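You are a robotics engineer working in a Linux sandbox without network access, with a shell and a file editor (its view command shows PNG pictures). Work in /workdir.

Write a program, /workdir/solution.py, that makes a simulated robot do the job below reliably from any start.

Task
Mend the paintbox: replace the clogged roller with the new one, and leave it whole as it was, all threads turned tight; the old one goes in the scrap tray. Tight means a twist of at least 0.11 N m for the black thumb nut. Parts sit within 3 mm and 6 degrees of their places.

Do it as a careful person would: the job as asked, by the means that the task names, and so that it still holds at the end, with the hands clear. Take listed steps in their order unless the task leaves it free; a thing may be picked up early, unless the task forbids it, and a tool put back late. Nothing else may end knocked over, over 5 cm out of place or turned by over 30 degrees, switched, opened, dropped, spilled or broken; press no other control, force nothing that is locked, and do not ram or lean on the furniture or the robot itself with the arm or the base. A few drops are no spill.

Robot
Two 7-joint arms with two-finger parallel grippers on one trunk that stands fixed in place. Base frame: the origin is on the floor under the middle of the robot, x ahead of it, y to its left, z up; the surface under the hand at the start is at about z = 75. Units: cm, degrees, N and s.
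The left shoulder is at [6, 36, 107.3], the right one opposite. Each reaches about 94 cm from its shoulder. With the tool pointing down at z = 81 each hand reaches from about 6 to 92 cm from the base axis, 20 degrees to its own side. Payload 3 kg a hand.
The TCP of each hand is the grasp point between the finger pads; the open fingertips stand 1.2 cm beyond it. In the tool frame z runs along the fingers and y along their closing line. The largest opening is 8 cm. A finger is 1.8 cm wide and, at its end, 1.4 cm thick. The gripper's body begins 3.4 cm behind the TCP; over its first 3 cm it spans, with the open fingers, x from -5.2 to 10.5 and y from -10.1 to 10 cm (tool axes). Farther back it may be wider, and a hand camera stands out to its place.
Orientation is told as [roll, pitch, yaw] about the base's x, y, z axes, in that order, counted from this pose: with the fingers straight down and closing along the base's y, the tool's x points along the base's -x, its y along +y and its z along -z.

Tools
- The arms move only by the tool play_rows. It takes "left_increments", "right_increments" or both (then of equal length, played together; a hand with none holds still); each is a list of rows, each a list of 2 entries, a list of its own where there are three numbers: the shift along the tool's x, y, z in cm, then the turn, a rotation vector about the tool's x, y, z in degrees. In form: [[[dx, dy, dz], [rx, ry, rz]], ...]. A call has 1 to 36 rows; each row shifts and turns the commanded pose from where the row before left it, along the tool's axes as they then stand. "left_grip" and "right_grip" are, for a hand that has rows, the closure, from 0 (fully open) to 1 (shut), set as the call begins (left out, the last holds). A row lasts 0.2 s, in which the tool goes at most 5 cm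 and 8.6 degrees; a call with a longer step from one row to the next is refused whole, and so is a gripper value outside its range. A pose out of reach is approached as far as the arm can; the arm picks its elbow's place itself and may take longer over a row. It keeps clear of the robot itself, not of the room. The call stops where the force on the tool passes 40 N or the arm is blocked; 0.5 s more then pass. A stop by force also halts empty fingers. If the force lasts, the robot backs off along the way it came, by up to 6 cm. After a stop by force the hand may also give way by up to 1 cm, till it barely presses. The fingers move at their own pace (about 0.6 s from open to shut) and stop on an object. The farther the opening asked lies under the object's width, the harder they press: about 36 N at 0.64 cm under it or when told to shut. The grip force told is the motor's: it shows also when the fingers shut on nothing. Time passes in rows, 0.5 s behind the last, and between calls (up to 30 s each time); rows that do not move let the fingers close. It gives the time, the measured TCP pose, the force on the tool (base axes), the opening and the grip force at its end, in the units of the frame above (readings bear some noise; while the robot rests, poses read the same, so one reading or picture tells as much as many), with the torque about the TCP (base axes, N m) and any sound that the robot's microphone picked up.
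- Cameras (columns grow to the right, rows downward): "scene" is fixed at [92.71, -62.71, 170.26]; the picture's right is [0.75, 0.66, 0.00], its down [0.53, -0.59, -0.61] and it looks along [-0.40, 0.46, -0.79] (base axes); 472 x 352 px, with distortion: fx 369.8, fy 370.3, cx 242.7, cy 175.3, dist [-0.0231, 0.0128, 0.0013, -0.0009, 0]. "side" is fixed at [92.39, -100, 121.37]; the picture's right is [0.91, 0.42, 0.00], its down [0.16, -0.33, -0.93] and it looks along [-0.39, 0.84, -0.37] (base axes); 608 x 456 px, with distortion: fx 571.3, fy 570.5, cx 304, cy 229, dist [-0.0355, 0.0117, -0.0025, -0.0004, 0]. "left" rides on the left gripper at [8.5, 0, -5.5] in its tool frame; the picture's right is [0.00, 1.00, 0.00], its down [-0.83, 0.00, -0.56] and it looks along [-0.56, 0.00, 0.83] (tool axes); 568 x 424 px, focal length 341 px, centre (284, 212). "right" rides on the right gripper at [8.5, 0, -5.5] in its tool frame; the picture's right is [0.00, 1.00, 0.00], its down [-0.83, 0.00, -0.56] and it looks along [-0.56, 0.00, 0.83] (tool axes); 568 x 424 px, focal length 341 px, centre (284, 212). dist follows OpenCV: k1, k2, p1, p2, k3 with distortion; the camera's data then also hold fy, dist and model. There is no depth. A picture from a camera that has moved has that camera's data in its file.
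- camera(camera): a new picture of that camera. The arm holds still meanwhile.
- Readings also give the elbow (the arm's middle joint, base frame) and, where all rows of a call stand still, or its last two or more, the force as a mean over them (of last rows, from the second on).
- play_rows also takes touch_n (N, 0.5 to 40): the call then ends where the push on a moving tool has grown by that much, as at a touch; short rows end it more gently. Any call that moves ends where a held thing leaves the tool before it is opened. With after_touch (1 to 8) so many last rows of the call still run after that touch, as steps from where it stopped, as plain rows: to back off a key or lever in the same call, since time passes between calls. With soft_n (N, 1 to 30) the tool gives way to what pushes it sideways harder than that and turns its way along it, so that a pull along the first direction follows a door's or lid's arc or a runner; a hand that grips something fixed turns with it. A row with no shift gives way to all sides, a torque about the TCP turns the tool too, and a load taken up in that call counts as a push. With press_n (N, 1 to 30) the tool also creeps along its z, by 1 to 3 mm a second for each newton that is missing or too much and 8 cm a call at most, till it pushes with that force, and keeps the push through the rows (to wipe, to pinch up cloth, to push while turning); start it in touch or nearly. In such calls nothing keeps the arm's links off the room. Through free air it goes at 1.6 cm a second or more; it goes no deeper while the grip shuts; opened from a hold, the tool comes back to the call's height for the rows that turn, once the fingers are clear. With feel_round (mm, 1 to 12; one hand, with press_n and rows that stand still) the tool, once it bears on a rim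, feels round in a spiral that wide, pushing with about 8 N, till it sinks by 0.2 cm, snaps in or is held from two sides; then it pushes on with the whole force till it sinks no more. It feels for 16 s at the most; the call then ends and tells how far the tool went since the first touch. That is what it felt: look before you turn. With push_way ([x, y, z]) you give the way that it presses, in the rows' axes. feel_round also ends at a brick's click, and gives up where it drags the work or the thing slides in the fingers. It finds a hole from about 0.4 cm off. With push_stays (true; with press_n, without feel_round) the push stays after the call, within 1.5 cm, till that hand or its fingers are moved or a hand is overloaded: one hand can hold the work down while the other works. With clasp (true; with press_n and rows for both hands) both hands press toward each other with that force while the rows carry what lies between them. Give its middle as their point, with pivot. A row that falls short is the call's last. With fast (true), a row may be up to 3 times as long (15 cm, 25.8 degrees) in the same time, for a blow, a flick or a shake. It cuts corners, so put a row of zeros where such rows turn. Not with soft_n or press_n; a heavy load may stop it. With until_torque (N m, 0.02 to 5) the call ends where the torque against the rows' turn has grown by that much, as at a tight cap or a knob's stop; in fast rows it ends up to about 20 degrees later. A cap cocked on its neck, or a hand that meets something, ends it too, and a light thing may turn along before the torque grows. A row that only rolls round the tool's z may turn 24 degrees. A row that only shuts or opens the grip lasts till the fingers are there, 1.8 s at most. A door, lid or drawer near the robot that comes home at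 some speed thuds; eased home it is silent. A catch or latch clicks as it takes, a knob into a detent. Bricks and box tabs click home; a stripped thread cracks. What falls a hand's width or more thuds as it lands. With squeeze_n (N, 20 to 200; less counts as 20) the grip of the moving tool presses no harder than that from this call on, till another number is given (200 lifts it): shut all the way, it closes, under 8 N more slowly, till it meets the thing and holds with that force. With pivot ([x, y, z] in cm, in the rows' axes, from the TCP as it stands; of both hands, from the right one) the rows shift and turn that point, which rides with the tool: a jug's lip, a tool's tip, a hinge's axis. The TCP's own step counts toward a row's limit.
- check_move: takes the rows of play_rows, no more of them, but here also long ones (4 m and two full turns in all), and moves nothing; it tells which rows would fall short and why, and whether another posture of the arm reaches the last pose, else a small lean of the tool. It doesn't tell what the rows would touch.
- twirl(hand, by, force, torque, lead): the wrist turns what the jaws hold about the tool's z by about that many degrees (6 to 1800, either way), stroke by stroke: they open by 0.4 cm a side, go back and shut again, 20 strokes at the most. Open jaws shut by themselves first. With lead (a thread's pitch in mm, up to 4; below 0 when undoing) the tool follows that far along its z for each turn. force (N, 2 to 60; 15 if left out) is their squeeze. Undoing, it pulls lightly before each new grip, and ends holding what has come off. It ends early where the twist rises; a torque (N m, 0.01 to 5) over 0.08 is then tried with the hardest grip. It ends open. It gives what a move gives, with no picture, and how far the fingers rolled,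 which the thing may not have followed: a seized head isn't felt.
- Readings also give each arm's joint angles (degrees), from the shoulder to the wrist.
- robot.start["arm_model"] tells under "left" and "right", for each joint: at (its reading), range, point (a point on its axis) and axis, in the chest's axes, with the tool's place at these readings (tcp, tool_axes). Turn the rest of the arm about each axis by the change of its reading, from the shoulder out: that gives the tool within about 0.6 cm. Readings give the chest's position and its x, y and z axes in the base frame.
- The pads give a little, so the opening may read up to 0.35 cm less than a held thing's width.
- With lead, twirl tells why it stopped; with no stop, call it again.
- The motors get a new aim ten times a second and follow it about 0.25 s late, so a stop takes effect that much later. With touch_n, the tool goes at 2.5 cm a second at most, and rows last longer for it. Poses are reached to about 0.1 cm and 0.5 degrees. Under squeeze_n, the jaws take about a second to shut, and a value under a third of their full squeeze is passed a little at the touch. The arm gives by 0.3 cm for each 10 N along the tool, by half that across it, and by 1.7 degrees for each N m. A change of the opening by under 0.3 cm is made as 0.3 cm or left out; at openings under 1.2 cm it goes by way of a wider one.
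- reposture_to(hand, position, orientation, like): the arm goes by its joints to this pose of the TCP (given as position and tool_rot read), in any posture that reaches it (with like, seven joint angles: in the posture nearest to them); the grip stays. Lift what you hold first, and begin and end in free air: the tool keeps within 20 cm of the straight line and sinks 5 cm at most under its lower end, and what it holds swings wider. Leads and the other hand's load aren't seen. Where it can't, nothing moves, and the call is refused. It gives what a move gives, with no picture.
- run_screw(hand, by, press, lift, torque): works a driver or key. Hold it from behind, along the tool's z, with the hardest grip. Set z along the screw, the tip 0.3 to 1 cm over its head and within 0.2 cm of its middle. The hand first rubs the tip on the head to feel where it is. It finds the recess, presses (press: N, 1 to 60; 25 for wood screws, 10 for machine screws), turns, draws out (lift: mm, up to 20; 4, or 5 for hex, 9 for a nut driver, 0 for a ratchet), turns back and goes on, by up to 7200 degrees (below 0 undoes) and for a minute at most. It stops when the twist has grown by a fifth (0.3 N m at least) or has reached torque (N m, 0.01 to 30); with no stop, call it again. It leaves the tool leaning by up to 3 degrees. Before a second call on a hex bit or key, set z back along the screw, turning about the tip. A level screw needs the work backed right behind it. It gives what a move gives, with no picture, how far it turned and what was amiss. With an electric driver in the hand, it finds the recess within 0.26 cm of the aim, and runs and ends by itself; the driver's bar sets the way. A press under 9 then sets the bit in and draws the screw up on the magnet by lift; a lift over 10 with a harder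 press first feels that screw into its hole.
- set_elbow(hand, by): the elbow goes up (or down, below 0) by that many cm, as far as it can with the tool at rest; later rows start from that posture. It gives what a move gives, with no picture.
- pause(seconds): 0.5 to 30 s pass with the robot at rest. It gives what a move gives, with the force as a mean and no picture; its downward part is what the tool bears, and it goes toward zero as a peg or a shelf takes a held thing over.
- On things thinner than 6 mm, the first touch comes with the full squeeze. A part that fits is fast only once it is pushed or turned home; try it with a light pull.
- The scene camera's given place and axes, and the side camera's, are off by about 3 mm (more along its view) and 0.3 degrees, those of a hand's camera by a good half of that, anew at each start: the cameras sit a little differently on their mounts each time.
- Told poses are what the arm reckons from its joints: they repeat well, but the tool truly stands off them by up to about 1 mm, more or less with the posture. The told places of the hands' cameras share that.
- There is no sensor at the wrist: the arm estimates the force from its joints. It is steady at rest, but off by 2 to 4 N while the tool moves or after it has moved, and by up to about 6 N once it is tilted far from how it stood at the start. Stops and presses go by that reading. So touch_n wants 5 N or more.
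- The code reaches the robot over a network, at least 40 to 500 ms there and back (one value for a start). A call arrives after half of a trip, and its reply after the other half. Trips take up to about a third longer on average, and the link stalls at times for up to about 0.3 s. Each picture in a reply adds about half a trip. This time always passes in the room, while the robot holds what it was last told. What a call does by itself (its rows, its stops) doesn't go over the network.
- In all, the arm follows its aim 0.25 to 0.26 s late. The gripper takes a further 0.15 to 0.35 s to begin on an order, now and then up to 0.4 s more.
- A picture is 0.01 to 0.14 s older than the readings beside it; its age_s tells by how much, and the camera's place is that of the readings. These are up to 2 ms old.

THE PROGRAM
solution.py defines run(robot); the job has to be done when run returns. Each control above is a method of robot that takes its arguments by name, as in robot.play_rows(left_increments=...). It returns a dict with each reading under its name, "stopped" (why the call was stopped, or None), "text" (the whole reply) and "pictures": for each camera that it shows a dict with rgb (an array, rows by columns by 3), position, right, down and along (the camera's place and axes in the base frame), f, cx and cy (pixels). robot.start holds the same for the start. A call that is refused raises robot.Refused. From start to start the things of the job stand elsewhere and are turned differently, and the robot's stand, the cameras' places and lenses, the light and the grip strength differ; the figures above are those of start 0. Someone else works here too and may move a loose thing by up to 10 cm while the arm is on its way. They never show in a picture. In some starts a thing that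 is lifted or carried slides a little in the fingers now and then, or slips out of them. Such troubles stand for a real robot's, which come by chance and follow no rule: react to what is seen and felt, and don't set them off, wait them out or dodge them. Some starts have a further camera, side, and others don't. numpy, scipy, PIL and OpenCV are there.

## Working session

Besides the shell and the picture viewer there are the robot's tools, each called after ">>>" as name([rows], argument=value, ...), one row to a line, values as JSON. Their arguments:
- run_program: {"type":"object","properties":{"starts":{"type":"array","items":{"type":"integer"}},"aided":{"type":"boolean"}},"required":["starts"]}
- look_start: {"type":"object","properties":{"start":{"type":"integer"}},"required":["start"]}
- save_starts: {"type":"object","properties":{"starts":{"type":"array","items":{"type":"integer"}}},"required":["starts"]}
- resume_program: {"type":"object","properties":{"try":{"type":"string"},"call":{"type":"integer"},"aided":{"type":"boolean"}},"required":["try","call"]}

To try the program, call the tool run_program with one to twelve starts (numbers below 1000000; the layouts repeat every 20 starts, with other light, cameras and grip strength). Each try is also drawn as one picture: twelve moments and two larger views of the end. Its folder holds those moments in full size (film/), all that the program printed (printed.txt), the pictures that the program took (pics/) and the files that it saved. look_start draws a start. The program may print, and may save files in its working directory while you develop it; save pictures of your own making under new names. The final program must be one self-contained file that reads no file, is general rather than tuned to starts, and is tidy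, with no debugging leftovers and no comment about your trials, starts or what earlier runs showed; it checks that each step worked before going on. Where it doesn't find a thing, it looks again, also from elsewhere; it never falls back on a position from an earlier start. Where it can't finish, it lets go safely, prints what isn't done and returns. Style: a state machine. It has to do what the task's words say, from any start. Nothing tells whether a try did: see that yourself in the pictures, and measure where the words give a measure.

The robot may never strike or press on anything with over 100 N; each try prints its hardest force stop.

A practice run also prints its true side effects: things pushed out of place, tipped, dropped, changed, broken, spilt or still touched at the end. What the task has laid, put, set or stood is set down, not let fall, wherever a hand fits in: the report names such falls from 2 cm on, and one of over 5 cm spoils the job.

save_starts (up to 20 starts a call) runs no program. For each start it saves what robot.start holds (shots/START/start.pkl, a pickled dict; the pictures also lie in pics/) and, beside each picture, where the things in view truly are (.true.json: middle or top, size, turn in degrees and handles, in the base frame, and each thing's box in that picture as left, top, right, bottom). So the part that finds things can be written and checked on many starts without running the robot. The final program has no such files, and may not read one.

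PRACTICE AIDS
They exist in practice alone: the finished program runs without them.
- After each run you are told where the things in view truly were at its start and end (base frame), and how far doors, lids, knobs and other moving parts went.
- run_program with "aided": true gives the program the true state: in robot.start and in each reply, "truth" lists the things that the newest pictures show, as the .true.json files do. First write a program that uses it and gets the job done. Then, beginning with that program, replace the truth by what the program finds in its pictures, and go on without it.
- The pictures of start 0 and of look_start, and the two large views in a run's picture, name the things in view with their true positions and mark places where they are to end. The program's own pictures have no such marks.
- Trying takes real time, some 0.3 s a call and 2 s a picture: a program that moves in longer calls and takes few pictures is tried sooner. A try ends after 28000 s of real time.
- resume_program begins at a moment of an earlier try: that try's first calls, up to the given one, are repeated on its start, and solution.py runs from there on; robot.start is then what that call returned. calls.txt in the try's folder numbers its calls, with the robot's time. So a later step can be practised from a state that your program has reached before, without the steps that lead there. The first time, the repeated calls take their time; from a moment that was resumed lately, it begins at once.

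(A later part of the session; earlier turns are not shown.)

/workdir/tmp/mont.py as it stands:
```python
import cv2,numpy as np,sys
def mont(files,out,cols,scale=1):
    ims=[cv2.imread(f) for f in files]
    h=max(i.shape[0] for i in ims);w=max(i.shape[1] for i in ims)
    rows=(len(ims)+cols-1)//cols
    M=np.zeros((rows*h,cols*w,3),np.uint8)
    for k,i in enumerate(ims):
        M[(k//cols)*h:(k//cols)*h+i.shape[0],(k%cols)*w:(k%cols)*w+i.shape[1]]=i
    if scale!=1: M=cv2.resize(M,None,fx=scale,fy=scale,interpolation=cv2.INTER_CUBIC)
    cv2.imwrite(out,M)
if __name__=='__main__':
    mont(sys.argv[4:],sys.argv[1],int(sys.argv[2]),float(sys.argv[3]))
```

View /workdir/tmp/a.png

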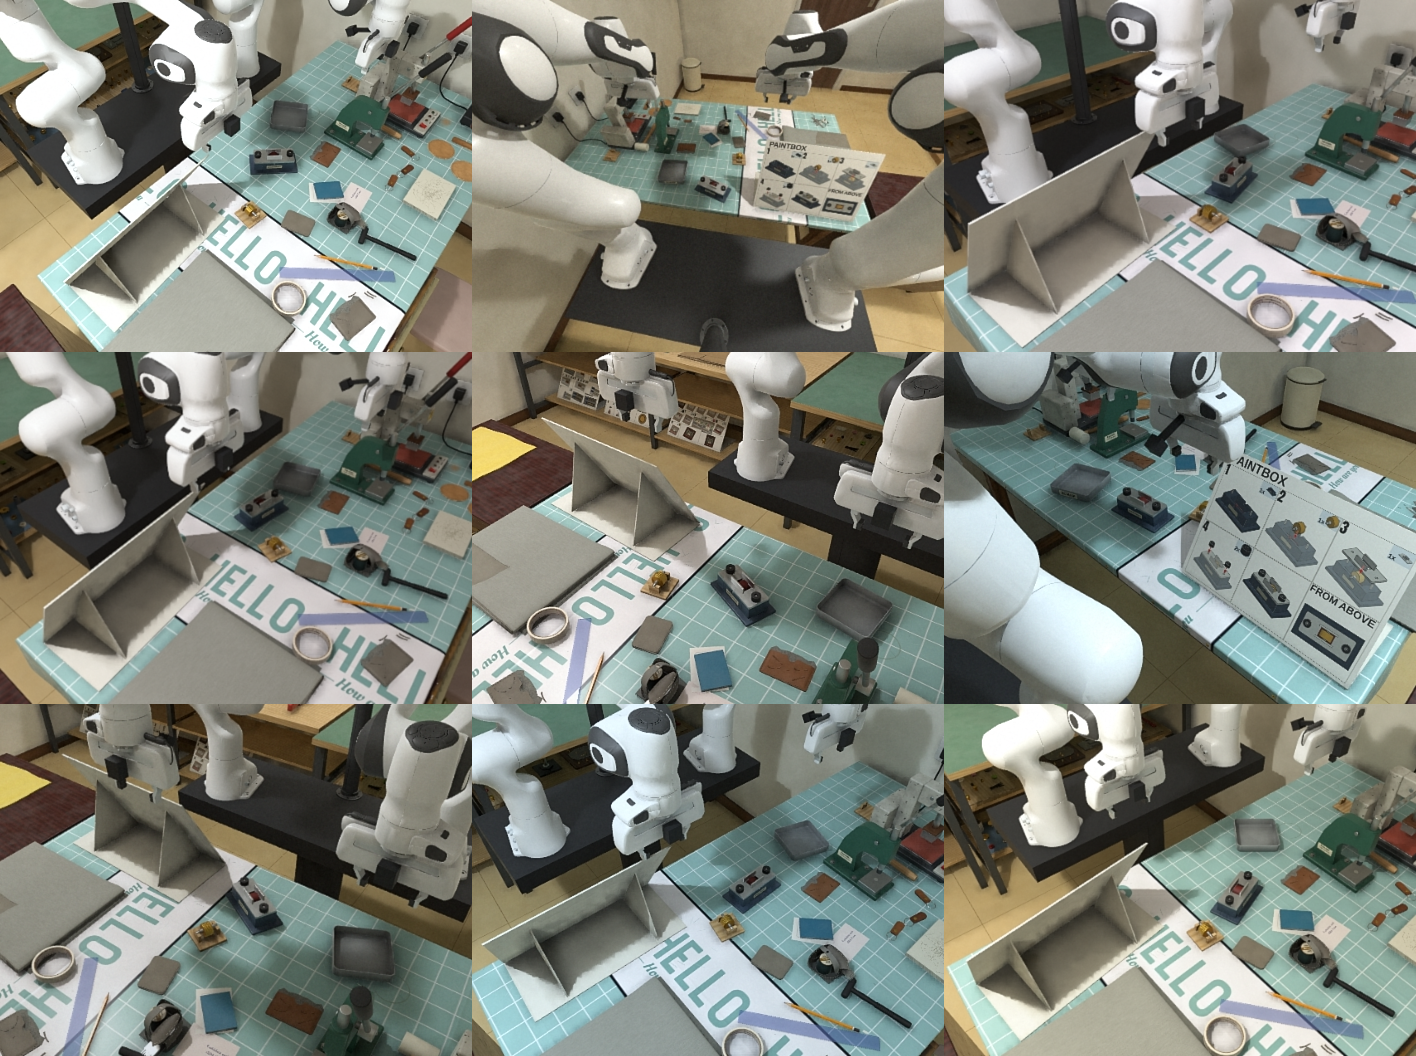

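View /workdir/tmp/b.png

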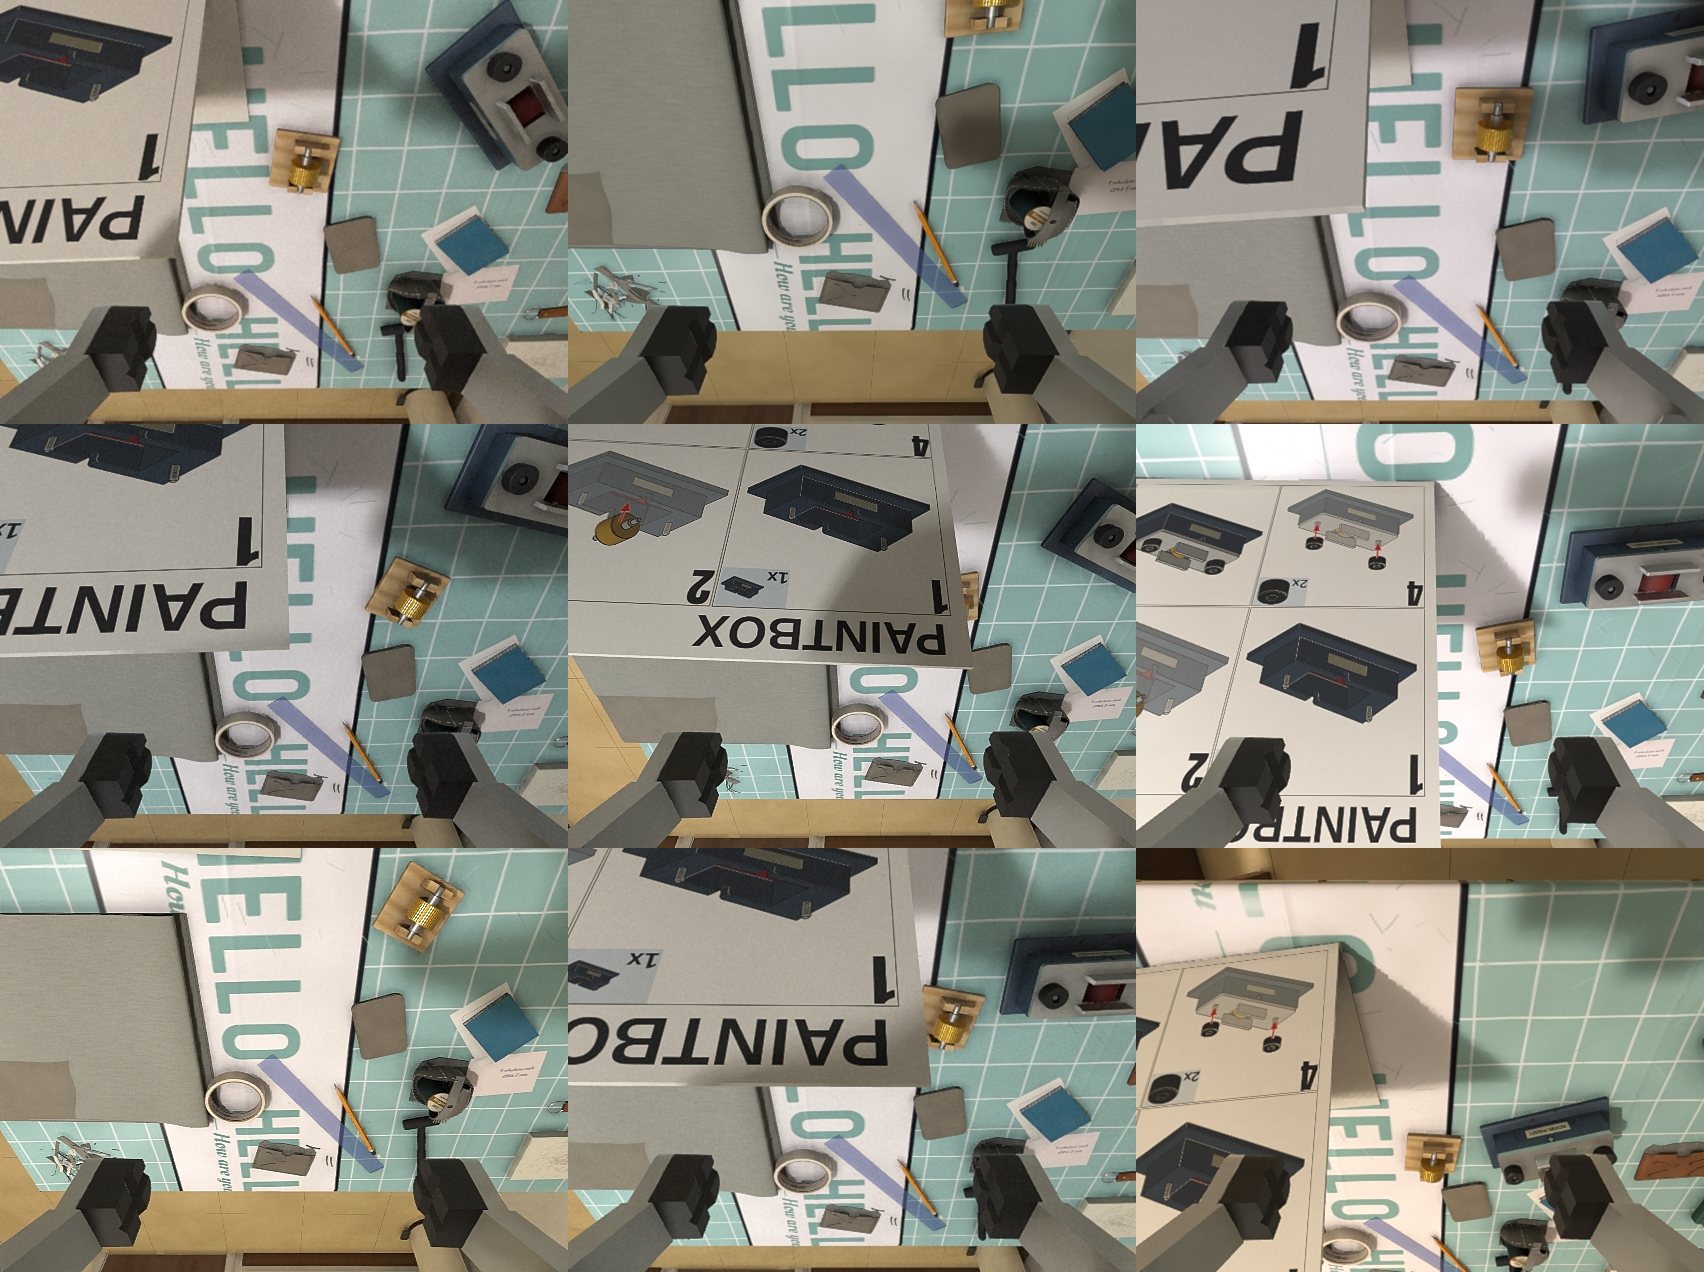

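```bash
cd /workdir; cat > tmp/sum2.py <<'E'
import json,pickle,glob
import numpy as np
for s in range(20):
    th={}
    for c in ['scene','right','left','side']:
        try: j=json.load(open(f'shots/{s}/pics/000_{c}.true.json'))
        except: continue
        for t in j['things']:
            t.pop('box',None)
            th.setdefault(t['name'],t)
    r=np.array(th['rivet press ram']['centre'])
    out=[]
    for n in ['paintbox','new roller','scrap tin','leaflet']:
        t=th.get(n)
        if t: out.append((n,(np.array(t.get('centre',t.get('top')))-r)[:2].round(1).tolist(),t['yaw']))
    print(s,r,out)
    if s in (4,7): 
        for n in th: print('   ',th[n])
E
python3 tmp/sum2.py; python3 tmp/mont.py tmp/a.png 4 1 shots/{9,10,11,12,13,14,15,16,17,18,19}/pics/000_scene.png
```

```text
0 [69.  30.  89.5] [('paintbox', [-20.1, -27.5], 44.0), ('new roller', [-12.8, -47.4], 81.0), ('scrap tin', [-29.2, -6.8], -59.0)]
1 [69.  40.  89.5] [('paintbox', [-33.5, -31.0], 72.0), ('new roller', [-13.3, -41.5], 95.0), ('scrap tin', [-27.1, -10.1], -85.0)]
2 [69.  35.  89.5] [('paintbox', [-21.8, -31.0], 101.0), ('new roller', [-16.2, -46.7], 90.0), ('scrap tin', [-33.8, -11.7], -102.0), ('leaflet', [-27.9, -75.9], -86.0)]
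3 [69.  25.  89.5] [('paintbox', [-24.3, -30.4], 78.0), ('new roller', [-12.4, -40.7], 69.0), ('scrap tin', [-24.3, -10.5], -76.0), ('leaflet', [-28.7, -75.7], -88.0)]
4 [79.  20.  89.5] [('paintbox', [-20.4, -29.8], 66.0), ('new roller', [-12.4, -48.2], 101.0), ('scrap tin', [-30.5, -6.4], -98.0), ('leaflet', [-28.8, -75.7], -93.0)]
    {'name': 'paintbox', 'centre': [58.6, -9.8, 77.8], 'size': [15.6, 8.4, 5.6], 'yaw': 66.0, 'tilt': 0, 'foot_top_z': [75.0, 80.6]}
    {'name': 'new roller', 'centre': [66.6, -28.2, 77.7], 'size': [3.2, 5.4, 3.2], 'yaw': 101.0, 'tilt': 0, 'foot_top_z': [76.1, 79.3]}
    {'name': 'roller cover', 'centre': [58.6, -9.8, 80.0], 'size': [13.0, 5.6, 2.1], 'yaw': 66.0, 'tilt': 0, 'foot_top_z': [79.0, 81.1]}
    {'name': 'black thumb nut', 'centre': [56.5, -14.6, 80.2], 'size': [2.2, 2.2, 1.4], 'yaw': 66.0, 'tilt': 0, 'foot_top_z': [79.5, 80.9]}
    {'name': 'clogged roller', 'centre': [58.6, -9.8, 78.4], 'size': [3.2, 5.4, 3.2], 'yaw': 66.0, 'tilt': 0, 'foot_top_z': [76.8, 80.0]}
    {'name': 'scrap tin', 'top': [48.5, 13.6, 75.4], 'size': [12.4, 12.4], 'yaw': -98.0}
    {'name': 'scrap tray', 'centre': [48.5, 13.6, 76.4], 'size': [13.0, 13.0, 2.8], 'yaw': -98.0, 'tilt': 0, 'foot_top_z': [75.0, 77.8]}
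    {'name': 'leaflet', 'centre': [50.2, -55.7, 88.3], 'size': [42.0, 19.3, 26.5], 'yaw': -93.0, 'tilt': 0, 'foot_top_z': [75.0, 101.5]}
    {'name': 'rivet press ram', 'centre': [79.0, 20.0, 89.5], 'moves': 'slides', 'axis': [0.0, 0.0, -1.0], 'now': -0.0, 'shut_open': [0.0, 2.6]}
    {'name': 'brown whisker', 'centre': [68.8, 10.5, 75.6], 'size': [2.6, 0.5, 0.3], 'yaw': -62.0, 'tilt': 0, 'foot_top_z': [75.4, 75.8]}
    {'name': 'rivet press lever', 'centre': [82.8, 23.4, 103.9], 'handles': [[86.6, 23.4, 110.9]], 'moves': 'turns', 'axis': [0.0, 1.0, 0.0], 'pivot': [76.0, 23.4, 91.0], 'now': -0.0, 'shut_open': [0.0, 55.0]}
    {'name': 'crooked brown whisker', 'centre': [70.9, 10.9, 75.6], 'size': [2.6, 0.5, 0.3], 'yaw': 144.0, 'tilt': 0, 'foot_top_z': [75.4, 75.8]}
    {'name': 'brown nose', 'centre': [70.1, 8.1, 75.5], 'size': [0.9, 0.8, 0.1], 'yaw': 96.0, 'tilt': 0, 'foot_top_z': [75.4, 75.5]}
    {'name': 'brown cat holder', 'centre': [69.3, 8.0, 75.3], 'size': [10.2, 7.5, 0.7], 'yaw': 96.0, 'tilt': 0, 'foot_top_z': [75.0, 75.7]}
5 [79.  35.  89.5] [('paintbox', [-26.1, -33.1], 95.0), ('new roller', [-15.0, -45.8], 102.0), ('scrap tin', [-29.4, -10.7], -70.0)]
6 [79.  40.  89.5] [('paintbox', [-28.6, -35.0], 61.0), ('new roller', [-14.9, -38.8], 65.0), ('scrap tin', [-30.0, -6.8], -64.0)]
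7 [84.  30.  89.5] [('paintbox', [-20.5, -28.5], 93.0), ('new roller', [-15.3, -42.2], 80.0), ('scrap tin', [-25.6, -3.2], -107.0), ('leaflet', [-31.9, -71.2], -90.0)]
    {'name': 'paintbox', 'centre': [63.5, 1.5, 77.8], 'size': [15.6, 8.4, 5.6], 'yaw': 93.0, 'tilt': 0, 'foot_top_z': [75.0, 80.6]}
    {'name': 'new roller', 'centre': [68.7, -12.2, 77.7], 'size': [3.2, 5.4, 3.2], 'yaw': 80.0, 'tilt': 0, 'foot_top_z': [76.1, 79.3]}
    {'name': 'roller cover', 'centre': [63.5, 1.5, 80.0], 'size': [13.0, 5.6, 2.1], 'yaw': 93.0, 'tilt': 0, 'foot_top_z': [79.0, 81.1]}
    {'name': 'black thumb nut', 'centre': [63.8, -3.7, 80.2], 'size': [2.2, 2.2, 1.4], 'yaw': 93.0, 'tilt': 0, 'foot_top_z': [79.5, 80.9]}
    {'name': 'clogged roller', 'centre': [63.5, 1.5, 78.4], 'size': [3.2, 5.4, 3.2], 'yaw': 93.0, 'tilt': 0, 'foot_top_z': [76.8, 80.0]}
    {'name': 'scrap tin', 'top': [58.4, 26.8, 75.4], 'size': [12.4, 12.4], 'yaw': -107.0}
    {'name': 'scrap tray', 'centre': [58.4, 26.8, 76.4], 'size': [13.0, 13.0, 2.8], 'yaw': -107.0, 'tilt': 0, 'foot_top_z': [75.0, 77.8]}
    {'name': 'leaflet', 'centre': [52.1, -41.2, 88.3], 'size': [42.0, 19.3, 26.5], 'yaw': -90.0, 'tilt': 0, 'foot_top_z': [75.0, 101.5]}
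    {'name': 'rivet press lever', 'centre': [87.8, 33.4, 103.9], 'handles': [[91.6, 33.4, 110.9]], 'moves': 'turns', 'axis': [0.0, 1.0, 0.0], 'pivot': [81.0, 33.4, 91.0], 'now': -0.0, 'shut_open': [0.0, 55.0]}
    {'name': 'rivet press ram', 'centre': [84.0, 30.0, 89.5], 'moves': 'slides', 'axis': [0.0, 0.0, -1.0], 'now': -0.0, 'shut_open': [0.0, 2.6]}
    {'name': 'roller rest', 'centre': [68.7, -12.2, 76.4], 'size': [7.0, 7.0, 2.8], 'yaw': 80.0, 'tilt': 0, 'foot_top_z': [75.0, 77.8]}
    {'name': 'nylon mallet', 'centre': [79.3, 41.4, 77.0], 'size': [22.6, 6.4, 4.0], 'yaw': -1.0, 'tilt': 0, 'foot_top_z': [75.0, 79.0]}
    {'name': 'brown whisker', 'centre': [73.8, 20.5, 75.6], 'size': [2.6, 0.5, 0.3], 'yaw': -62.0, 'tilt': 0, 'foot_top_z': [75.4, 75.8]}
    {'name': 'hot stamp press', 'centre': [82.2, 53.5, 86.2], 'size': [15.0, 28.5, 22.5], 'yaw': 90.0, 'tilt': 0, 'foot_top_z': [75.0, 97.5]}
    {'name': 'drying rest', 'centre': [62.5, 56.0, 76.4], 'size': [7.0, 7.0, 2.8], 'yaw': 90.0, 'tilt': 0, 'foot_top_z': [75.0, 77.8]}
8 [79.  20.  89.5] [('paintbox', [-15.1, -31.5], 109.0), ('new roller', [-11.6, -46.1], 85.0), ('scrap tin', [-30.1, -9.3], -129.0), ('leaflet', [-27.3, -74.5], -83.0)]
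9 [74.  40.  89.5] [('paintbox', [-21.0, -26.8], 86.0), ('new roller', [-14.7, -40.8], 76.0), ('scrap tin', [-29.8, -7.5], -83.0)]
10 [69.  25.  89.5] [('paintbox', [-13.2, -29.1], 79.0), ('new roller', [-17.6, -43.4], 98.0), ('scrap tin', [-33.5, -15.9], -101.0), ('leaflet', [-26.9, -76.1], -94.0)]
11 [84.  20.  89.5] [('paintbox', [-26.6, -37.8], 107.0), ('new roller', [-12.9, -40.3], 79.0), ('scrap tin', [-25.1, -5.2], -83.0), ('leaflet', [-28.1, -76.3], -94.0)]
12 [69.  35.  89.5] [('paintbox', [-29.8, -28.4], 116.0), ('new roller', [-14.8, -38.9], 99.0), ('scrap tin', [-29.2, -6.2], -116.0)]
13 [74.  25.  89.5] [('paintbox', [-22.3, -31.8], 134.0), ('new roller', [-13.0, -45.9], 95.0), ('scrap tin', [-25.0, -12.7], -76.0), ('leaflet', [-29.3, -72.8], -92.0)]
14 [74.  35.  89.5] [('paintbox', [-19.5, -32.0], 57.0), ('new roller', [-11.7, -48.2], 112.0), ('scrap tin', [-26.6, -5.0], -92.0), ('leaflet', [-28.7, -73.9], -90.0)]
15 [69.  35.  89.5] [('paintbox', [-20.3, -27.9], 47.0), ('new roller', [-17.3, -46.1], 52.0), ('scrap tin', [-27.6, -7.0], -62.0), ('leaflet', [-25.3, -76.8], -90.0)]
16 [69.  20.  89.5] [('paintbox', [-28.5, -26.1], 131.0), ('new roller', [-11.4, -42.0], 82.0), ('scrap tin', [-23.7, -8.9], -89.0)]
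17 [69.  25.  89.5] [('paintbox', [-24.6, -26.6], 104.0), ('new roller', [-11.3, -42.5], 81.0), ('scrap tin', [-24.9, -5.1], -77.0)]
18 [74.  35.  89.5] [('paintbox', [-18.6, -30.3], 54.0), ('new roller', [-14.4, -45.0], 75.0), ('scrap tin', [-33.8, -10.5], -81.0), ('leaflet', [-29.7, -75.4], -84.0)]
19 [69.  25.  89.5] [('paintbox', [-17.7, -28.8], 113.0), ('new roller', [-15.3, -43.8], 68.0), ('scrap tin', [-27.9, -6.7], -76.0)]
```

View /workdir/tmp/a.png

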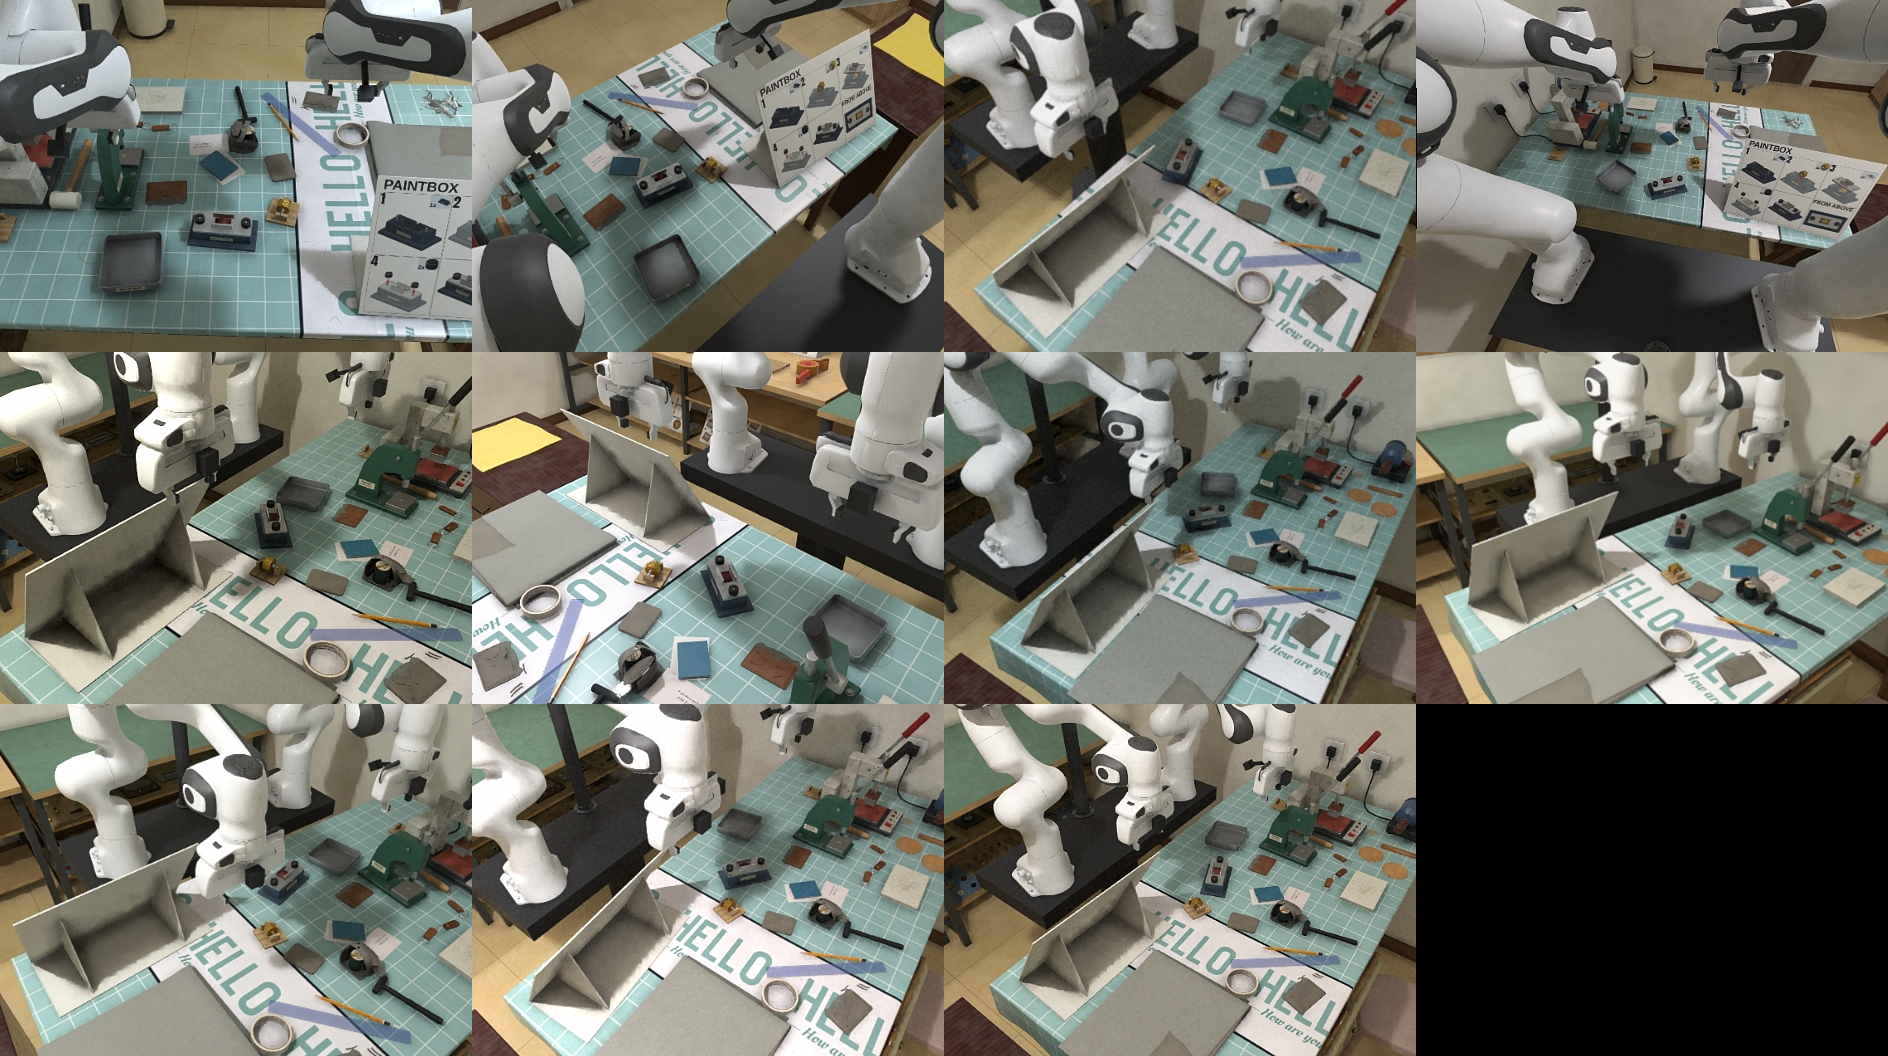

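```bash
cd /workdir; mkdir -p dev; cat > dev/base.py <<'E'
import math, pickle, json
import numpy as np
import cv2
from scipy.spatial.transform import Rotation as Rot

R0 = np.diag([-1.0, 1.0, -1.0])
def rot_of(rpy):
    return Rot.from_euler('xyz', rpy, degrees=True).as_matrix() @ R0
def down(yaw, pitch=0.0, roll=0.0):
    return Rot.from_euler('xyz', [roll, pitch, yaw], degrees=True).as_matrix() @ R0

class Dev:
    def __init__(s, robot):
        s.robot = robot; s.r = robot.start; s.n = 0; s.log=[]
    def pose(s, h):
        return np.array(s.r[h+'_position'], float), rot_of(s.r[h+'_tool_rot'])
    def show(s, h, tag=''):
        r = s.r
        print(tag, 't', r.get('time'), r[h+'_position'], r[h+'_tool_rot'], 'F', r[h+'_force'], 'T', r[h+'_ft_torque'], 'op', r[h+'_opening'], r[h+'_grasp_force'], 'stop', r['stopped'], 'J', r[h+'_joint angles'])
    def rows(s, h, p, R, step=4.0, turn=8.0, n=None):
        p0, Ra = s.pose(h)
        rv = Rot.from_matrix(Ra.T @ R).as_rotvec()
        d = np.array(p, float) - p0
        if n is None:
            n = max(1, int(math.ceil(max(np.linalg.norm(d)/step, np.degrees(np.linalg.norm(rv))/turn))))
        out = []; Rc = Ra
        for i in range(n):
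            out.append([(Rc.T @ d / n).tolist(), np.degrees(rv/n).tolist()])
            Rc = Rc @ Rot.from_rotvec(rv/n).as_matrix()
        return out
    def play(s, h, rows, grip=None, **k):
        if grip is not None: k[h+'_grip'] = grip
        k[h+'_increments'] = rows
        s.r = s.robot.play_rows(**k)
        return s.r
    def go(s, h, p, R=None, step=4.0, turn=8.0, grip=None, **k):
        if R is None: R = s.pose(h)[1]
        rows = s.rows(h, p, R, step, turn)
        for i in range(0, len(rows), 36):
            s.play(h, rows[i:i+36], grip, **k)
        return s.r
    def grip(s, h, opening, **k):
        return s.play(h, [[[0,0,0],[0,0,0]]], grip=float(np.clip(1-opening/8.0,0,1)), **k)
    def pic(s, cam, name=None):
        r = s.robot.camera(camera=cam)
        p = r['pictures'][cam]
        if name:
            d = dict(p); d['truth'] = r.get('truth'); d['read'] = {k: v for k, v in r.items() if k not in ('pictures','truth')}
            pickle.dump(d, open(name+'.pkl','wb'))
        s.last = r
        return p
def truth(r, name):
    t = r['truth']
    if isinstance(t, dict): t = t.get('things', t)
    return [x for x in t if x['name'] == name]
E
cat > dev/e1.py <<'E'
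def run(robot):
    D = Dev(robot)
    print(type(robot.start['truth']), str(robot.start['truth'])[:300])
    box = truth(robot.start, 'paintbox')[0]
    c = np.array(box['centre']); a = box['yaw']
    h = 'right'
    p, R = D.pose(h)
    D.go(h, [p[0], p[1], 110]); D.show(h)
    print(D.r['text']); print(list(D.r['pictures'].keys()))
    D.go(h, [c[0], c[1], 110]); D.show(h)
    k = 0
    for dy, z, back in [(0, 95, 3), (0, 86, 0), (60, 86, 0), (90, 86, 0), (120,86,0), (-30,86,0)]:
        yaw = a - 90 + dy
        f = np.array([math.cos(math.radians(yaw)), math.sin(math.radians(yaw)), 0])
        D.go(h, np.array([c[0], c[1], z]) - back*f, down(yaw)); D.show(h)
        D.pic(h, 'v%d' % k); k += 1
    print(D.last['text'])
    yaw = a - 90
    f = np.array([math.cos(math.radians(yaw)), math.sin(math.radians(yaw)), 0])
    D.go(h, np.array([c[0], c[1], 90]), down(yaw))
    D.go(h, np.array([c[0], c[1], 88]) - 7*f, down(yaw)); D.pic(h, 'v%d' % k); k += 1
    D.go(h, np.array([c[0], c[1], 88]) + 5*f, down(yaw, pitch=25)); D.show(h); D.pic(h, 'v%d' % k); k += 1
    D.go(h, np.array([c[0], c[1], 92]), down(0))
    n = np.array(truth(robot.start, 'new roller')[0]['centre'])
    D.go(h, [n[0]+3, n[1]+3, 92], down(-30)); D.pic(h, 'v%d' % k); k += 1
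    D.go(h, [n[0], n[1]+3, 84], down(-60)); D.pic(h, 'v%d' % k); k += 1
E
cat dev/base.py dev/e1.py > solution.py
```

```text
(no output)
```

>>> run_program(starts=[0], aided=true)

```text
start 0: the program ran to its end; ended at 28 s after 24 calls; force stops 0; side effects: none; picture: runs/002_start0/film.png
truly, at the start (base frame, cm): paintbox middle [48.9, 2.5, 77.8], turned 44.0 degrees; new roller middle [56.2, -17.4, 77.7], turned 81.0 degrees; roller cover middle [48.9, 2.5, 80.0], turned 44.0 degrees; black thumb nut middle [45.2, -1.1, 80.2], turned 44.0 degrees; black thumb nut middle [52.6, 6.2, 80.2], turned 44.0 degrees; clogged roller middle [48.9, 2.5, 78.4], turned 44.0 degrees; scrap tin top [39.8, 23.2, 75.4], turned -59.0 degrees; rivet press lever middle [72.8, 33.4, 103.9], turned to -0.0 degrees (shut 0.0, open 55.0); rivet press ram middle [69.0, 30.0, 89.5], slid to -0.0 (shut 0.0, open 2.6); hot stamp lever middle [71.9, 57.6, 105.0], turned to -0.0 degrees (shut 0.0, open 55.0); hot stamp ram middle [70.0, 53.5, 87.2], slid to -0.0 (shut 0.0, open 2.6); nylon mallet middle [64.3, 41.3, 77.0], turned -1.0 degrees; hot stamp press middle [67.2, 53.5, 86.2], turned 90.0 degrees; roller rest middle [56.2, -17.4, 76.4], turned 81.0 degrees; crooked brown whisker middle [60.9, 20.9, 75.6], turned 144.0 degrees; brown whisker middle [58.8, 20.4, 75.6], turned -62.0 degrees
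truly, at the end (base frame, cm): paintbox middle [48.9, 2.5, 77.8], turned 44.0 degrees; new roller middle [56.2, -17.4, 77.7], turned 81.0 degrees; roller cover middle [48.9, 2.5, 80.0], turned 44.0 degrees; black thumb nut middle [45.2, -1.1, 80.2], turned 44.0 degrees; black thumb nut middle [52.6, 6.2, 80.2], turned 44.0 degrees; scrap tin top [39.8, 23.2, 75.4], turned -59.0 degrees; roller rest middle [56.2, -17.4, 76.4], turned 81.0 degrees; rivet press lever middle [72.8, 33.4, 103.9], turned to -0.0 degrees (shut 0.0, open 55.0); leather patch middle [68.7, -10.4, 75.6], turned 105.0 degrees; leather patch middle [68.7, -10.5, 75.4], turned 106.0 degrees; leather patch middle [68.7, -10.5, 75.2], turned 107.0 degrees; leather patch middle [68.8, -10.1, 75.3], turned 104.0 degrees; leather patch middle [68.7, -10.2, 75.1], turned 105.0 degrees; rivet press ram middle [69.0, 30.0, 89.5], slid to -0.0 (shut 0.0, open 2.6); pattern sheet middle [68.8, 4.6, 75.0], its own corners [[75.2, 4.9, 75.2], [70.6, 10.7, 75.0], [62.3, 4.2, 75.0], [66.9, -1.6, 75.0]], 100% lying open; memo pad middle [68.8, 5.6, 75.4], turned 136.0 degrees
truly, parts that move: rivet press lever turns from 0 (shut) to 55 (open) degrees: -0 at the start, -0 to -0 on the way, -0 at the end; rivet press ram slides from 0 (shut) to 26 (open) mm: -0 at the start, -0 to -0 on the way, -0 at the end; hot stamp lever turns from 0 (shut) to 55 (open) degrees: -0 at the start, -0 to -0 on the way, -0 at the end; hot stamp ram slides from 0 (shut) to 26 (open) mm: -0 at the start, -0 to -0 on the way, -0 at the end
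<class 'list'> [{'name': 'paintbox', 'centre': [48.9, 2.5, 77.8], 'size': [15.6, 8.4, 5.6], 'yaw': 44.0, 'tilt': 0, 'foot_top_z': [75.0, 80.6]}, {'name': 'new roller', 'centre': [56.2, -17.4, 77.7], 'size': [3.2, 5.4, 3.2], 'yaw': 81.0, 'tilt': 0, 'foot_top_z': [76.1, 79.3]}, {'name': 'roller cover', 'centre': [48
 t 1.1 [47.6, -19.56, 110.01] [0.0, 0.0, 0.0] F [0.0, -2.3, 0.2] T [0.48, -0.06, -0.18] op 8.01 0.1 stop None J [11.8, -18.9, 9.0, 134.3, 3.2, 64.4, 18.9]
time: 1.1
left_position: [59.95, 34.19, 103.63]
left_tool_rot: [0.0, 0.0, 0.0]
left_force: [0.5, -0.2, -0.1]
left_ft_torque: [-0.02, 0.1, 0.01]
left_opening: 8.01
left_grasp_force: 0.0
left_joint angles: [2.0, 0.7, 0.0, 123.0, 0.0, 56.3, 2.0]
left_elbow: [14.6, 35.71, 138.79]
right_position: [47.6, -19.56, 110.01]
right_tool_rot: [0.0, 0.0, 0.0]
right_force: [0.0, -2.3, 0.2]
right_ft_torque: [0.48, -0.06, -0.18]
right_opening: 8.01
right_grasp_force: 0.1
right_joint angles: [11.8, -18.9, 9.0, 134.3, 3.2, 64.4, 18.9]
right_elbow: [3.3, -35.19, 139.78]
right joints allow a turn about the tool's z of: [140.0, -240.0]
chest position: [0.01, -0.01, 107.29]
chest axes: [[1.0, 0.0, -0.0002], [0.0, 1.0, 0.0], [0.0002, 0.0, 1.0]]
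[]
 t 2.9 [48.91, 2.51, 109.98] [-0.2, 0.0, 0.0] F [-2.5, -2.1, 2.3] T [0.4, -0.2, -0.04] op 8.01 0.0 stop None J [20.1, 4.2, 22.4, 109.3, -1.9, 67.0, 43.3]
 t 4.9 [46.82, 4.72, 94.95] [0.2, 0.0, -46.2] F [-2.6, -0.7, 1.4] T [0.1, -0.33, -0.11] op 8.01 0.1 stop None J [25.9, 14.1, 19.5, 120.3, -6.5, 46.4, 95.6]
 t 6.5 [48.93, 2.53, 86.04] [-0.2, 0.1, -45.9] F [-1.1, -1.3, 2.0] T [0.19, 0.03, -0.06] op 8.01 0.1 stop None J [25.7, 23.9, 16.1, 121.3, -10.8, 36.4, 95.1]
 t 9.0 [48.91, 2.55, 86.0] [0.0, 0.1, 14.2] F [-0.9, 0.1, -0.4] T [0.25, -0.09, -0.11] op 8.01 0.1 stop None J [16.0, 25.6, 25.9, 121.0, -18.0, 37.2, 39.9]
 t 10.7 [48.86, 2.48, 85.94] [0.0, 0.1, 44.1] F [-1.8, -2.3, 1.7] T [0.3, -0.16, 0.13] op 8.01 0.0 stop None J [11.1, 26.7, 30.7, 121.0, -22.1, 37.8, 12.8]
 t 12.6 [48.9, 2.43, 86.1] [-0.2, 0.1, 74.0] F [-1.5, -0.5, 2.1] T [0.03, -0.28, -0.16] op 8.01 0.0 stop None J [4.8, 28.5, 37.2, 120.7, -27.6, 39.2, -13.5]
 t 17.4 [48.84, 2.53, 85.86] [0.0, 0.2, -76.2] F [-0.9, -0.7, 1.5] T [0.13, -0.2, 0.11] op 8.01 0.1 stop None J [39.6, 23.0, 2.3, 121.9, -1.1, 35.1, 118.8]
taken
 t 22.0 [52.37, -0.93, 88.01] [0.3, 25.2, -45.9] F [-1.8, 0.7, 0.2] T [0.24, -0.21, -0.11] op 8.01 0.0 stop None J [15.4, 25.1, 17.0, 116.0, 23.9, 48.0, 59.8]
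```

```bash
cd /workdir; ls runs/002_start0 runs/002_start0/*/; cat runs/002_start0/calls.txt | cut -c1-200 | head -30; python3 tmp/mont.py tmp/a.png 3 1 runs/002_start0/pics/*right.png
```

```text
runs/002_start0:
calls.txt
film
film.png
pics
printed.txt
solution.py
v0.pkl
v1.pkl
v2.pkl
v3.pkl
v4.pkl
v5.pkl
v6.pkl
v7.pkl
v8.pkl
v9.pkl

runs/002_start0/film/:
00_0s.png
01_0s.png
02_5s.png
03_5s.png
04_11s.png
05_11s.png
06_17s.png
07_17s.png
08_24s.png
09_24s.png
10_28s.png
11_28s.png

runs/002_start0/pics/:
000_left.json
000_left.png
000_right.json
000_right.png
000_scene.json
000_scene.png
000_side.json
000_side.png
004_right.json
004_right.png
007_right.json
007_right.png
009_right.json
009_right.png
012_right.json
012_right.png
014_right.json
014_right.png
017_right.json
017_right.png
020_right.json
020_right.png
022_right.json
022_right.png
026_right.json
026_right.png
028_right.json
028_right.png
1 1.1 s play_rows
2 2.9 s play_rows
3 4.9 s play_rows
4 5.0 s camera
5 6.5 s play_rows
6 6.6 s camera
7 9.0 s play_rows
8 9.1 s camera
9 10.7 s play_rows
10 10.8 s camera
11 12.6 s play_rows
12 12.7 s camera
13 17.4 s play_rows
14 17.6 s camera
15 19.2 s play_rows
16 20.3 s play_rows
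17 20.5 s camera
18 22.0 s play_rows
19 22.2 s camera
20 24.3 s play_rows
21 26.0 s play_rows
22 26.1 s camera
23 27.7 s play_rows
24 27.8 s camera
```

View /workdir/tmp/a.png

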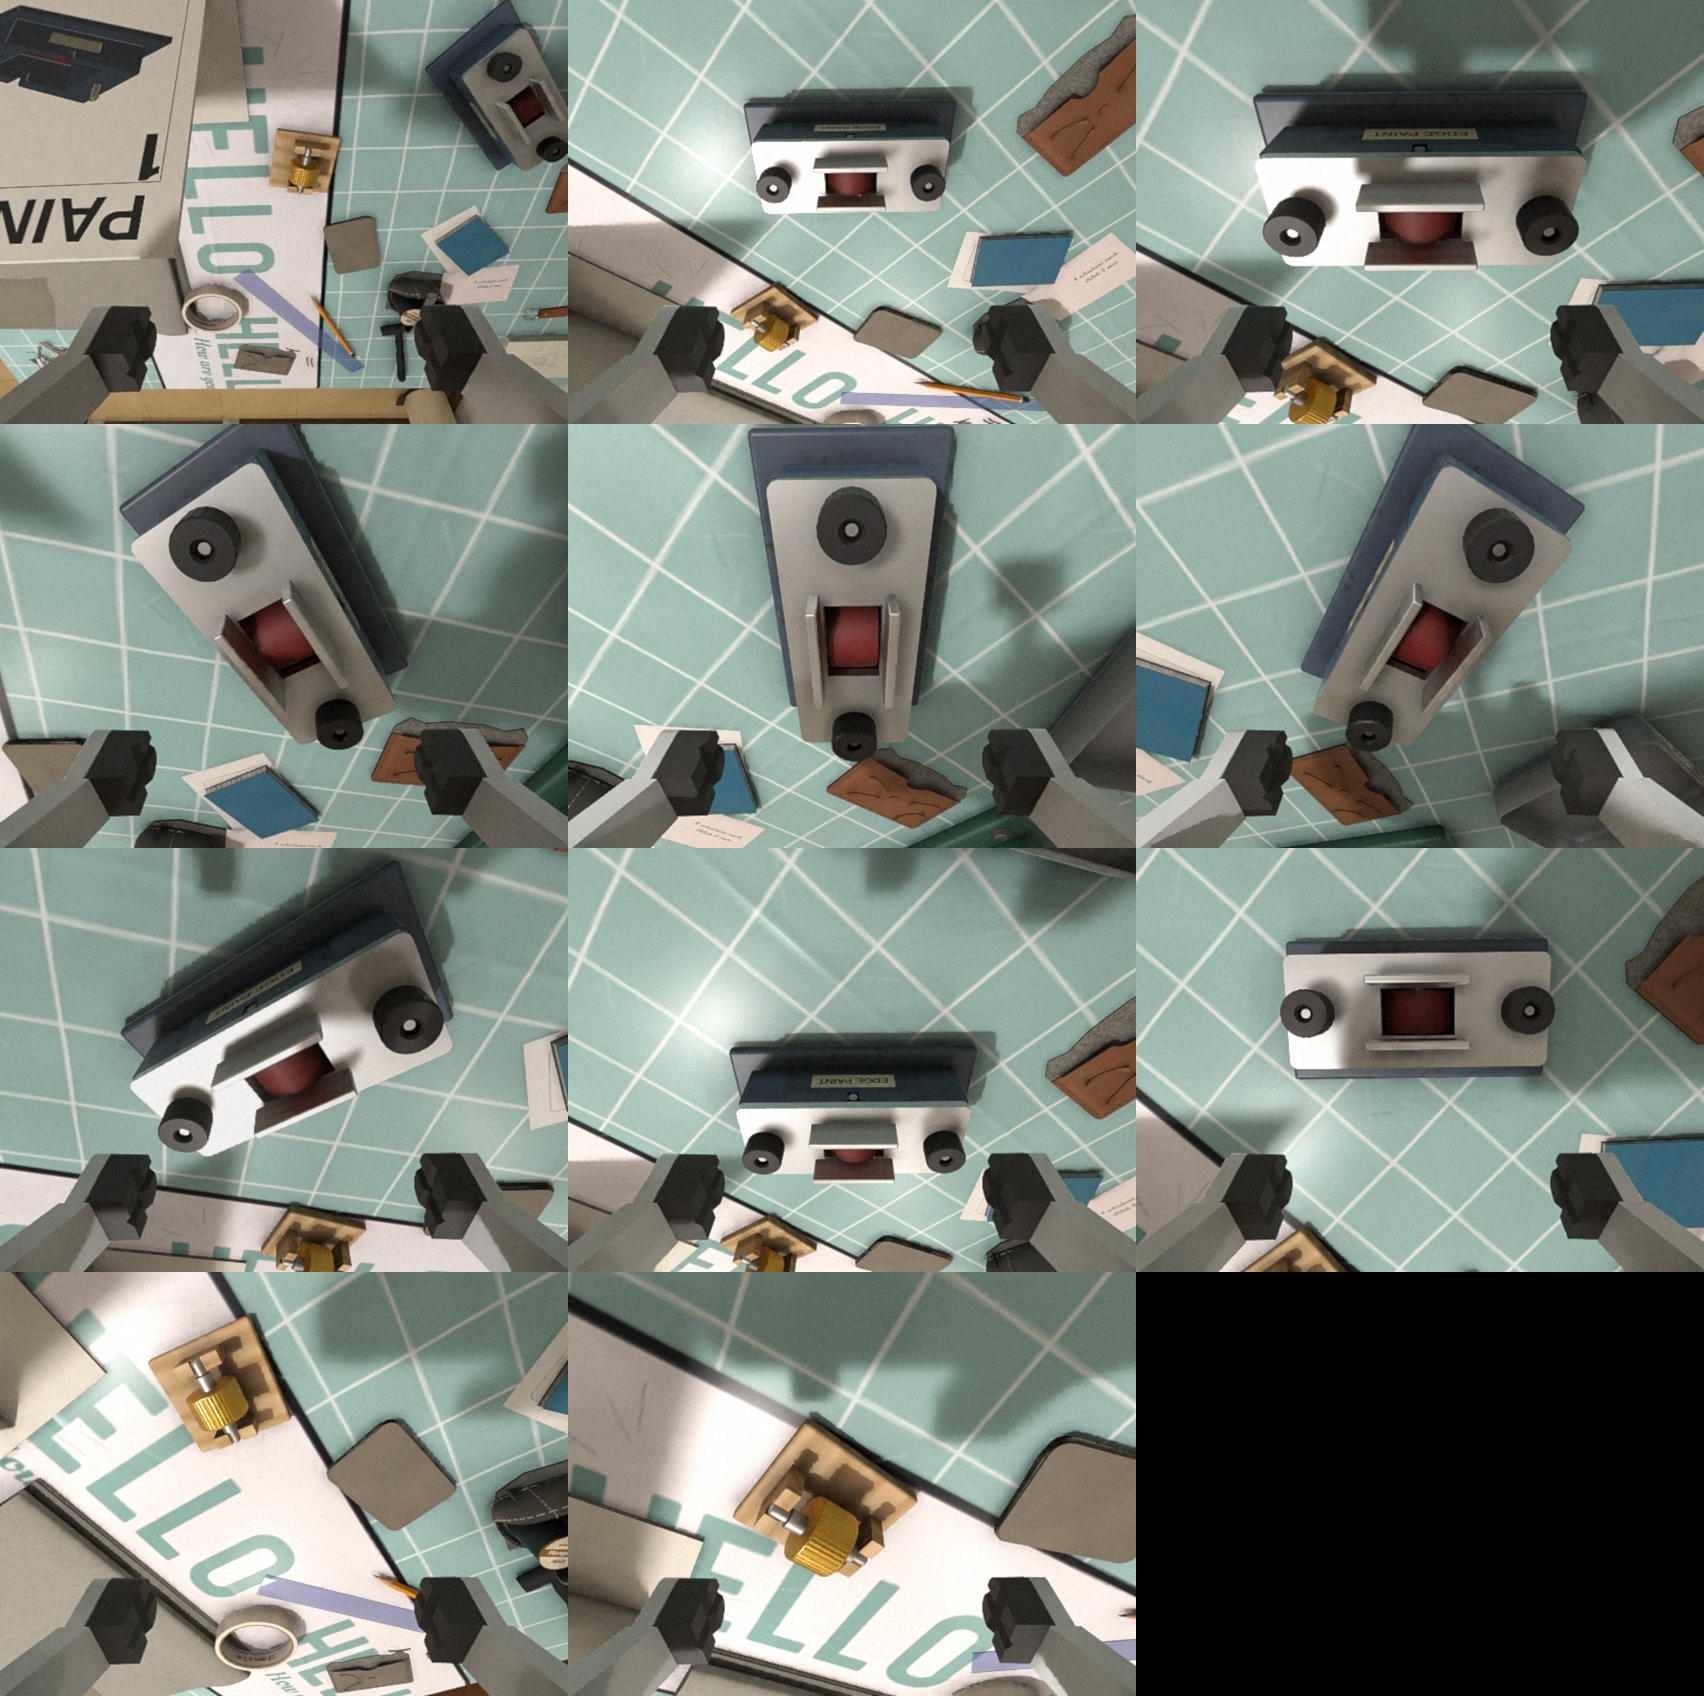

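```bash
cd /workdir; cat > dev/e2.py <<'E'
def short(r):
    return '\n'.join(l for l in r['text'].split('\n') if not l.startswith(('left_','chest','right_elbow')))
def run(robot):
    D = Dev(robot)
    box = truth(robot.start, 'paintbox')[0]
    c = np.array(box['centre']); a = box['yaw']
    u = np.array([math.cos(math.radians(a)), math.sin(math.radians(a)), 0])
    h = 'right'
    p, R = D.pose(h)
    D.go(h, [p[0], p[1], 110])
    D.go(h, [c[0], c[1], 110])
    n = c - 5.2*u
    yaw = a - 45
    D.go(h, [n[0], n[1], 85], down(yaw), grip=1-3.2/8); D.show(h)
    D.go(h, [n[0], n[1], 83], down(yaw)); D.show(h)
    D.pic(h, 'n0')
    D.go(h, [n[0], n[1], 80.85], down(yaw), touch_n=8); D.show(h)
    D.pic(h, 'n1')
    for i in range(6):
        D.r = robot.twirl(hand=h, by=-360, force=15, lead=-1.0)
        print(short(D.r))
        D.pic(h, 'n%d' % (i+2))
        print([ (t['name'], t['centre'], t['yaw'], t.get('tilt')) for t in D.last['truth'] if t['name'] in ('black thumb nut','paintbox')])
        if 'come off' in D.r['text'] or D.r[h+'_opening'] < 2.3: break
E
cat dev/base.py dev/e2.py > solution.py
```

```text
(no output)
```

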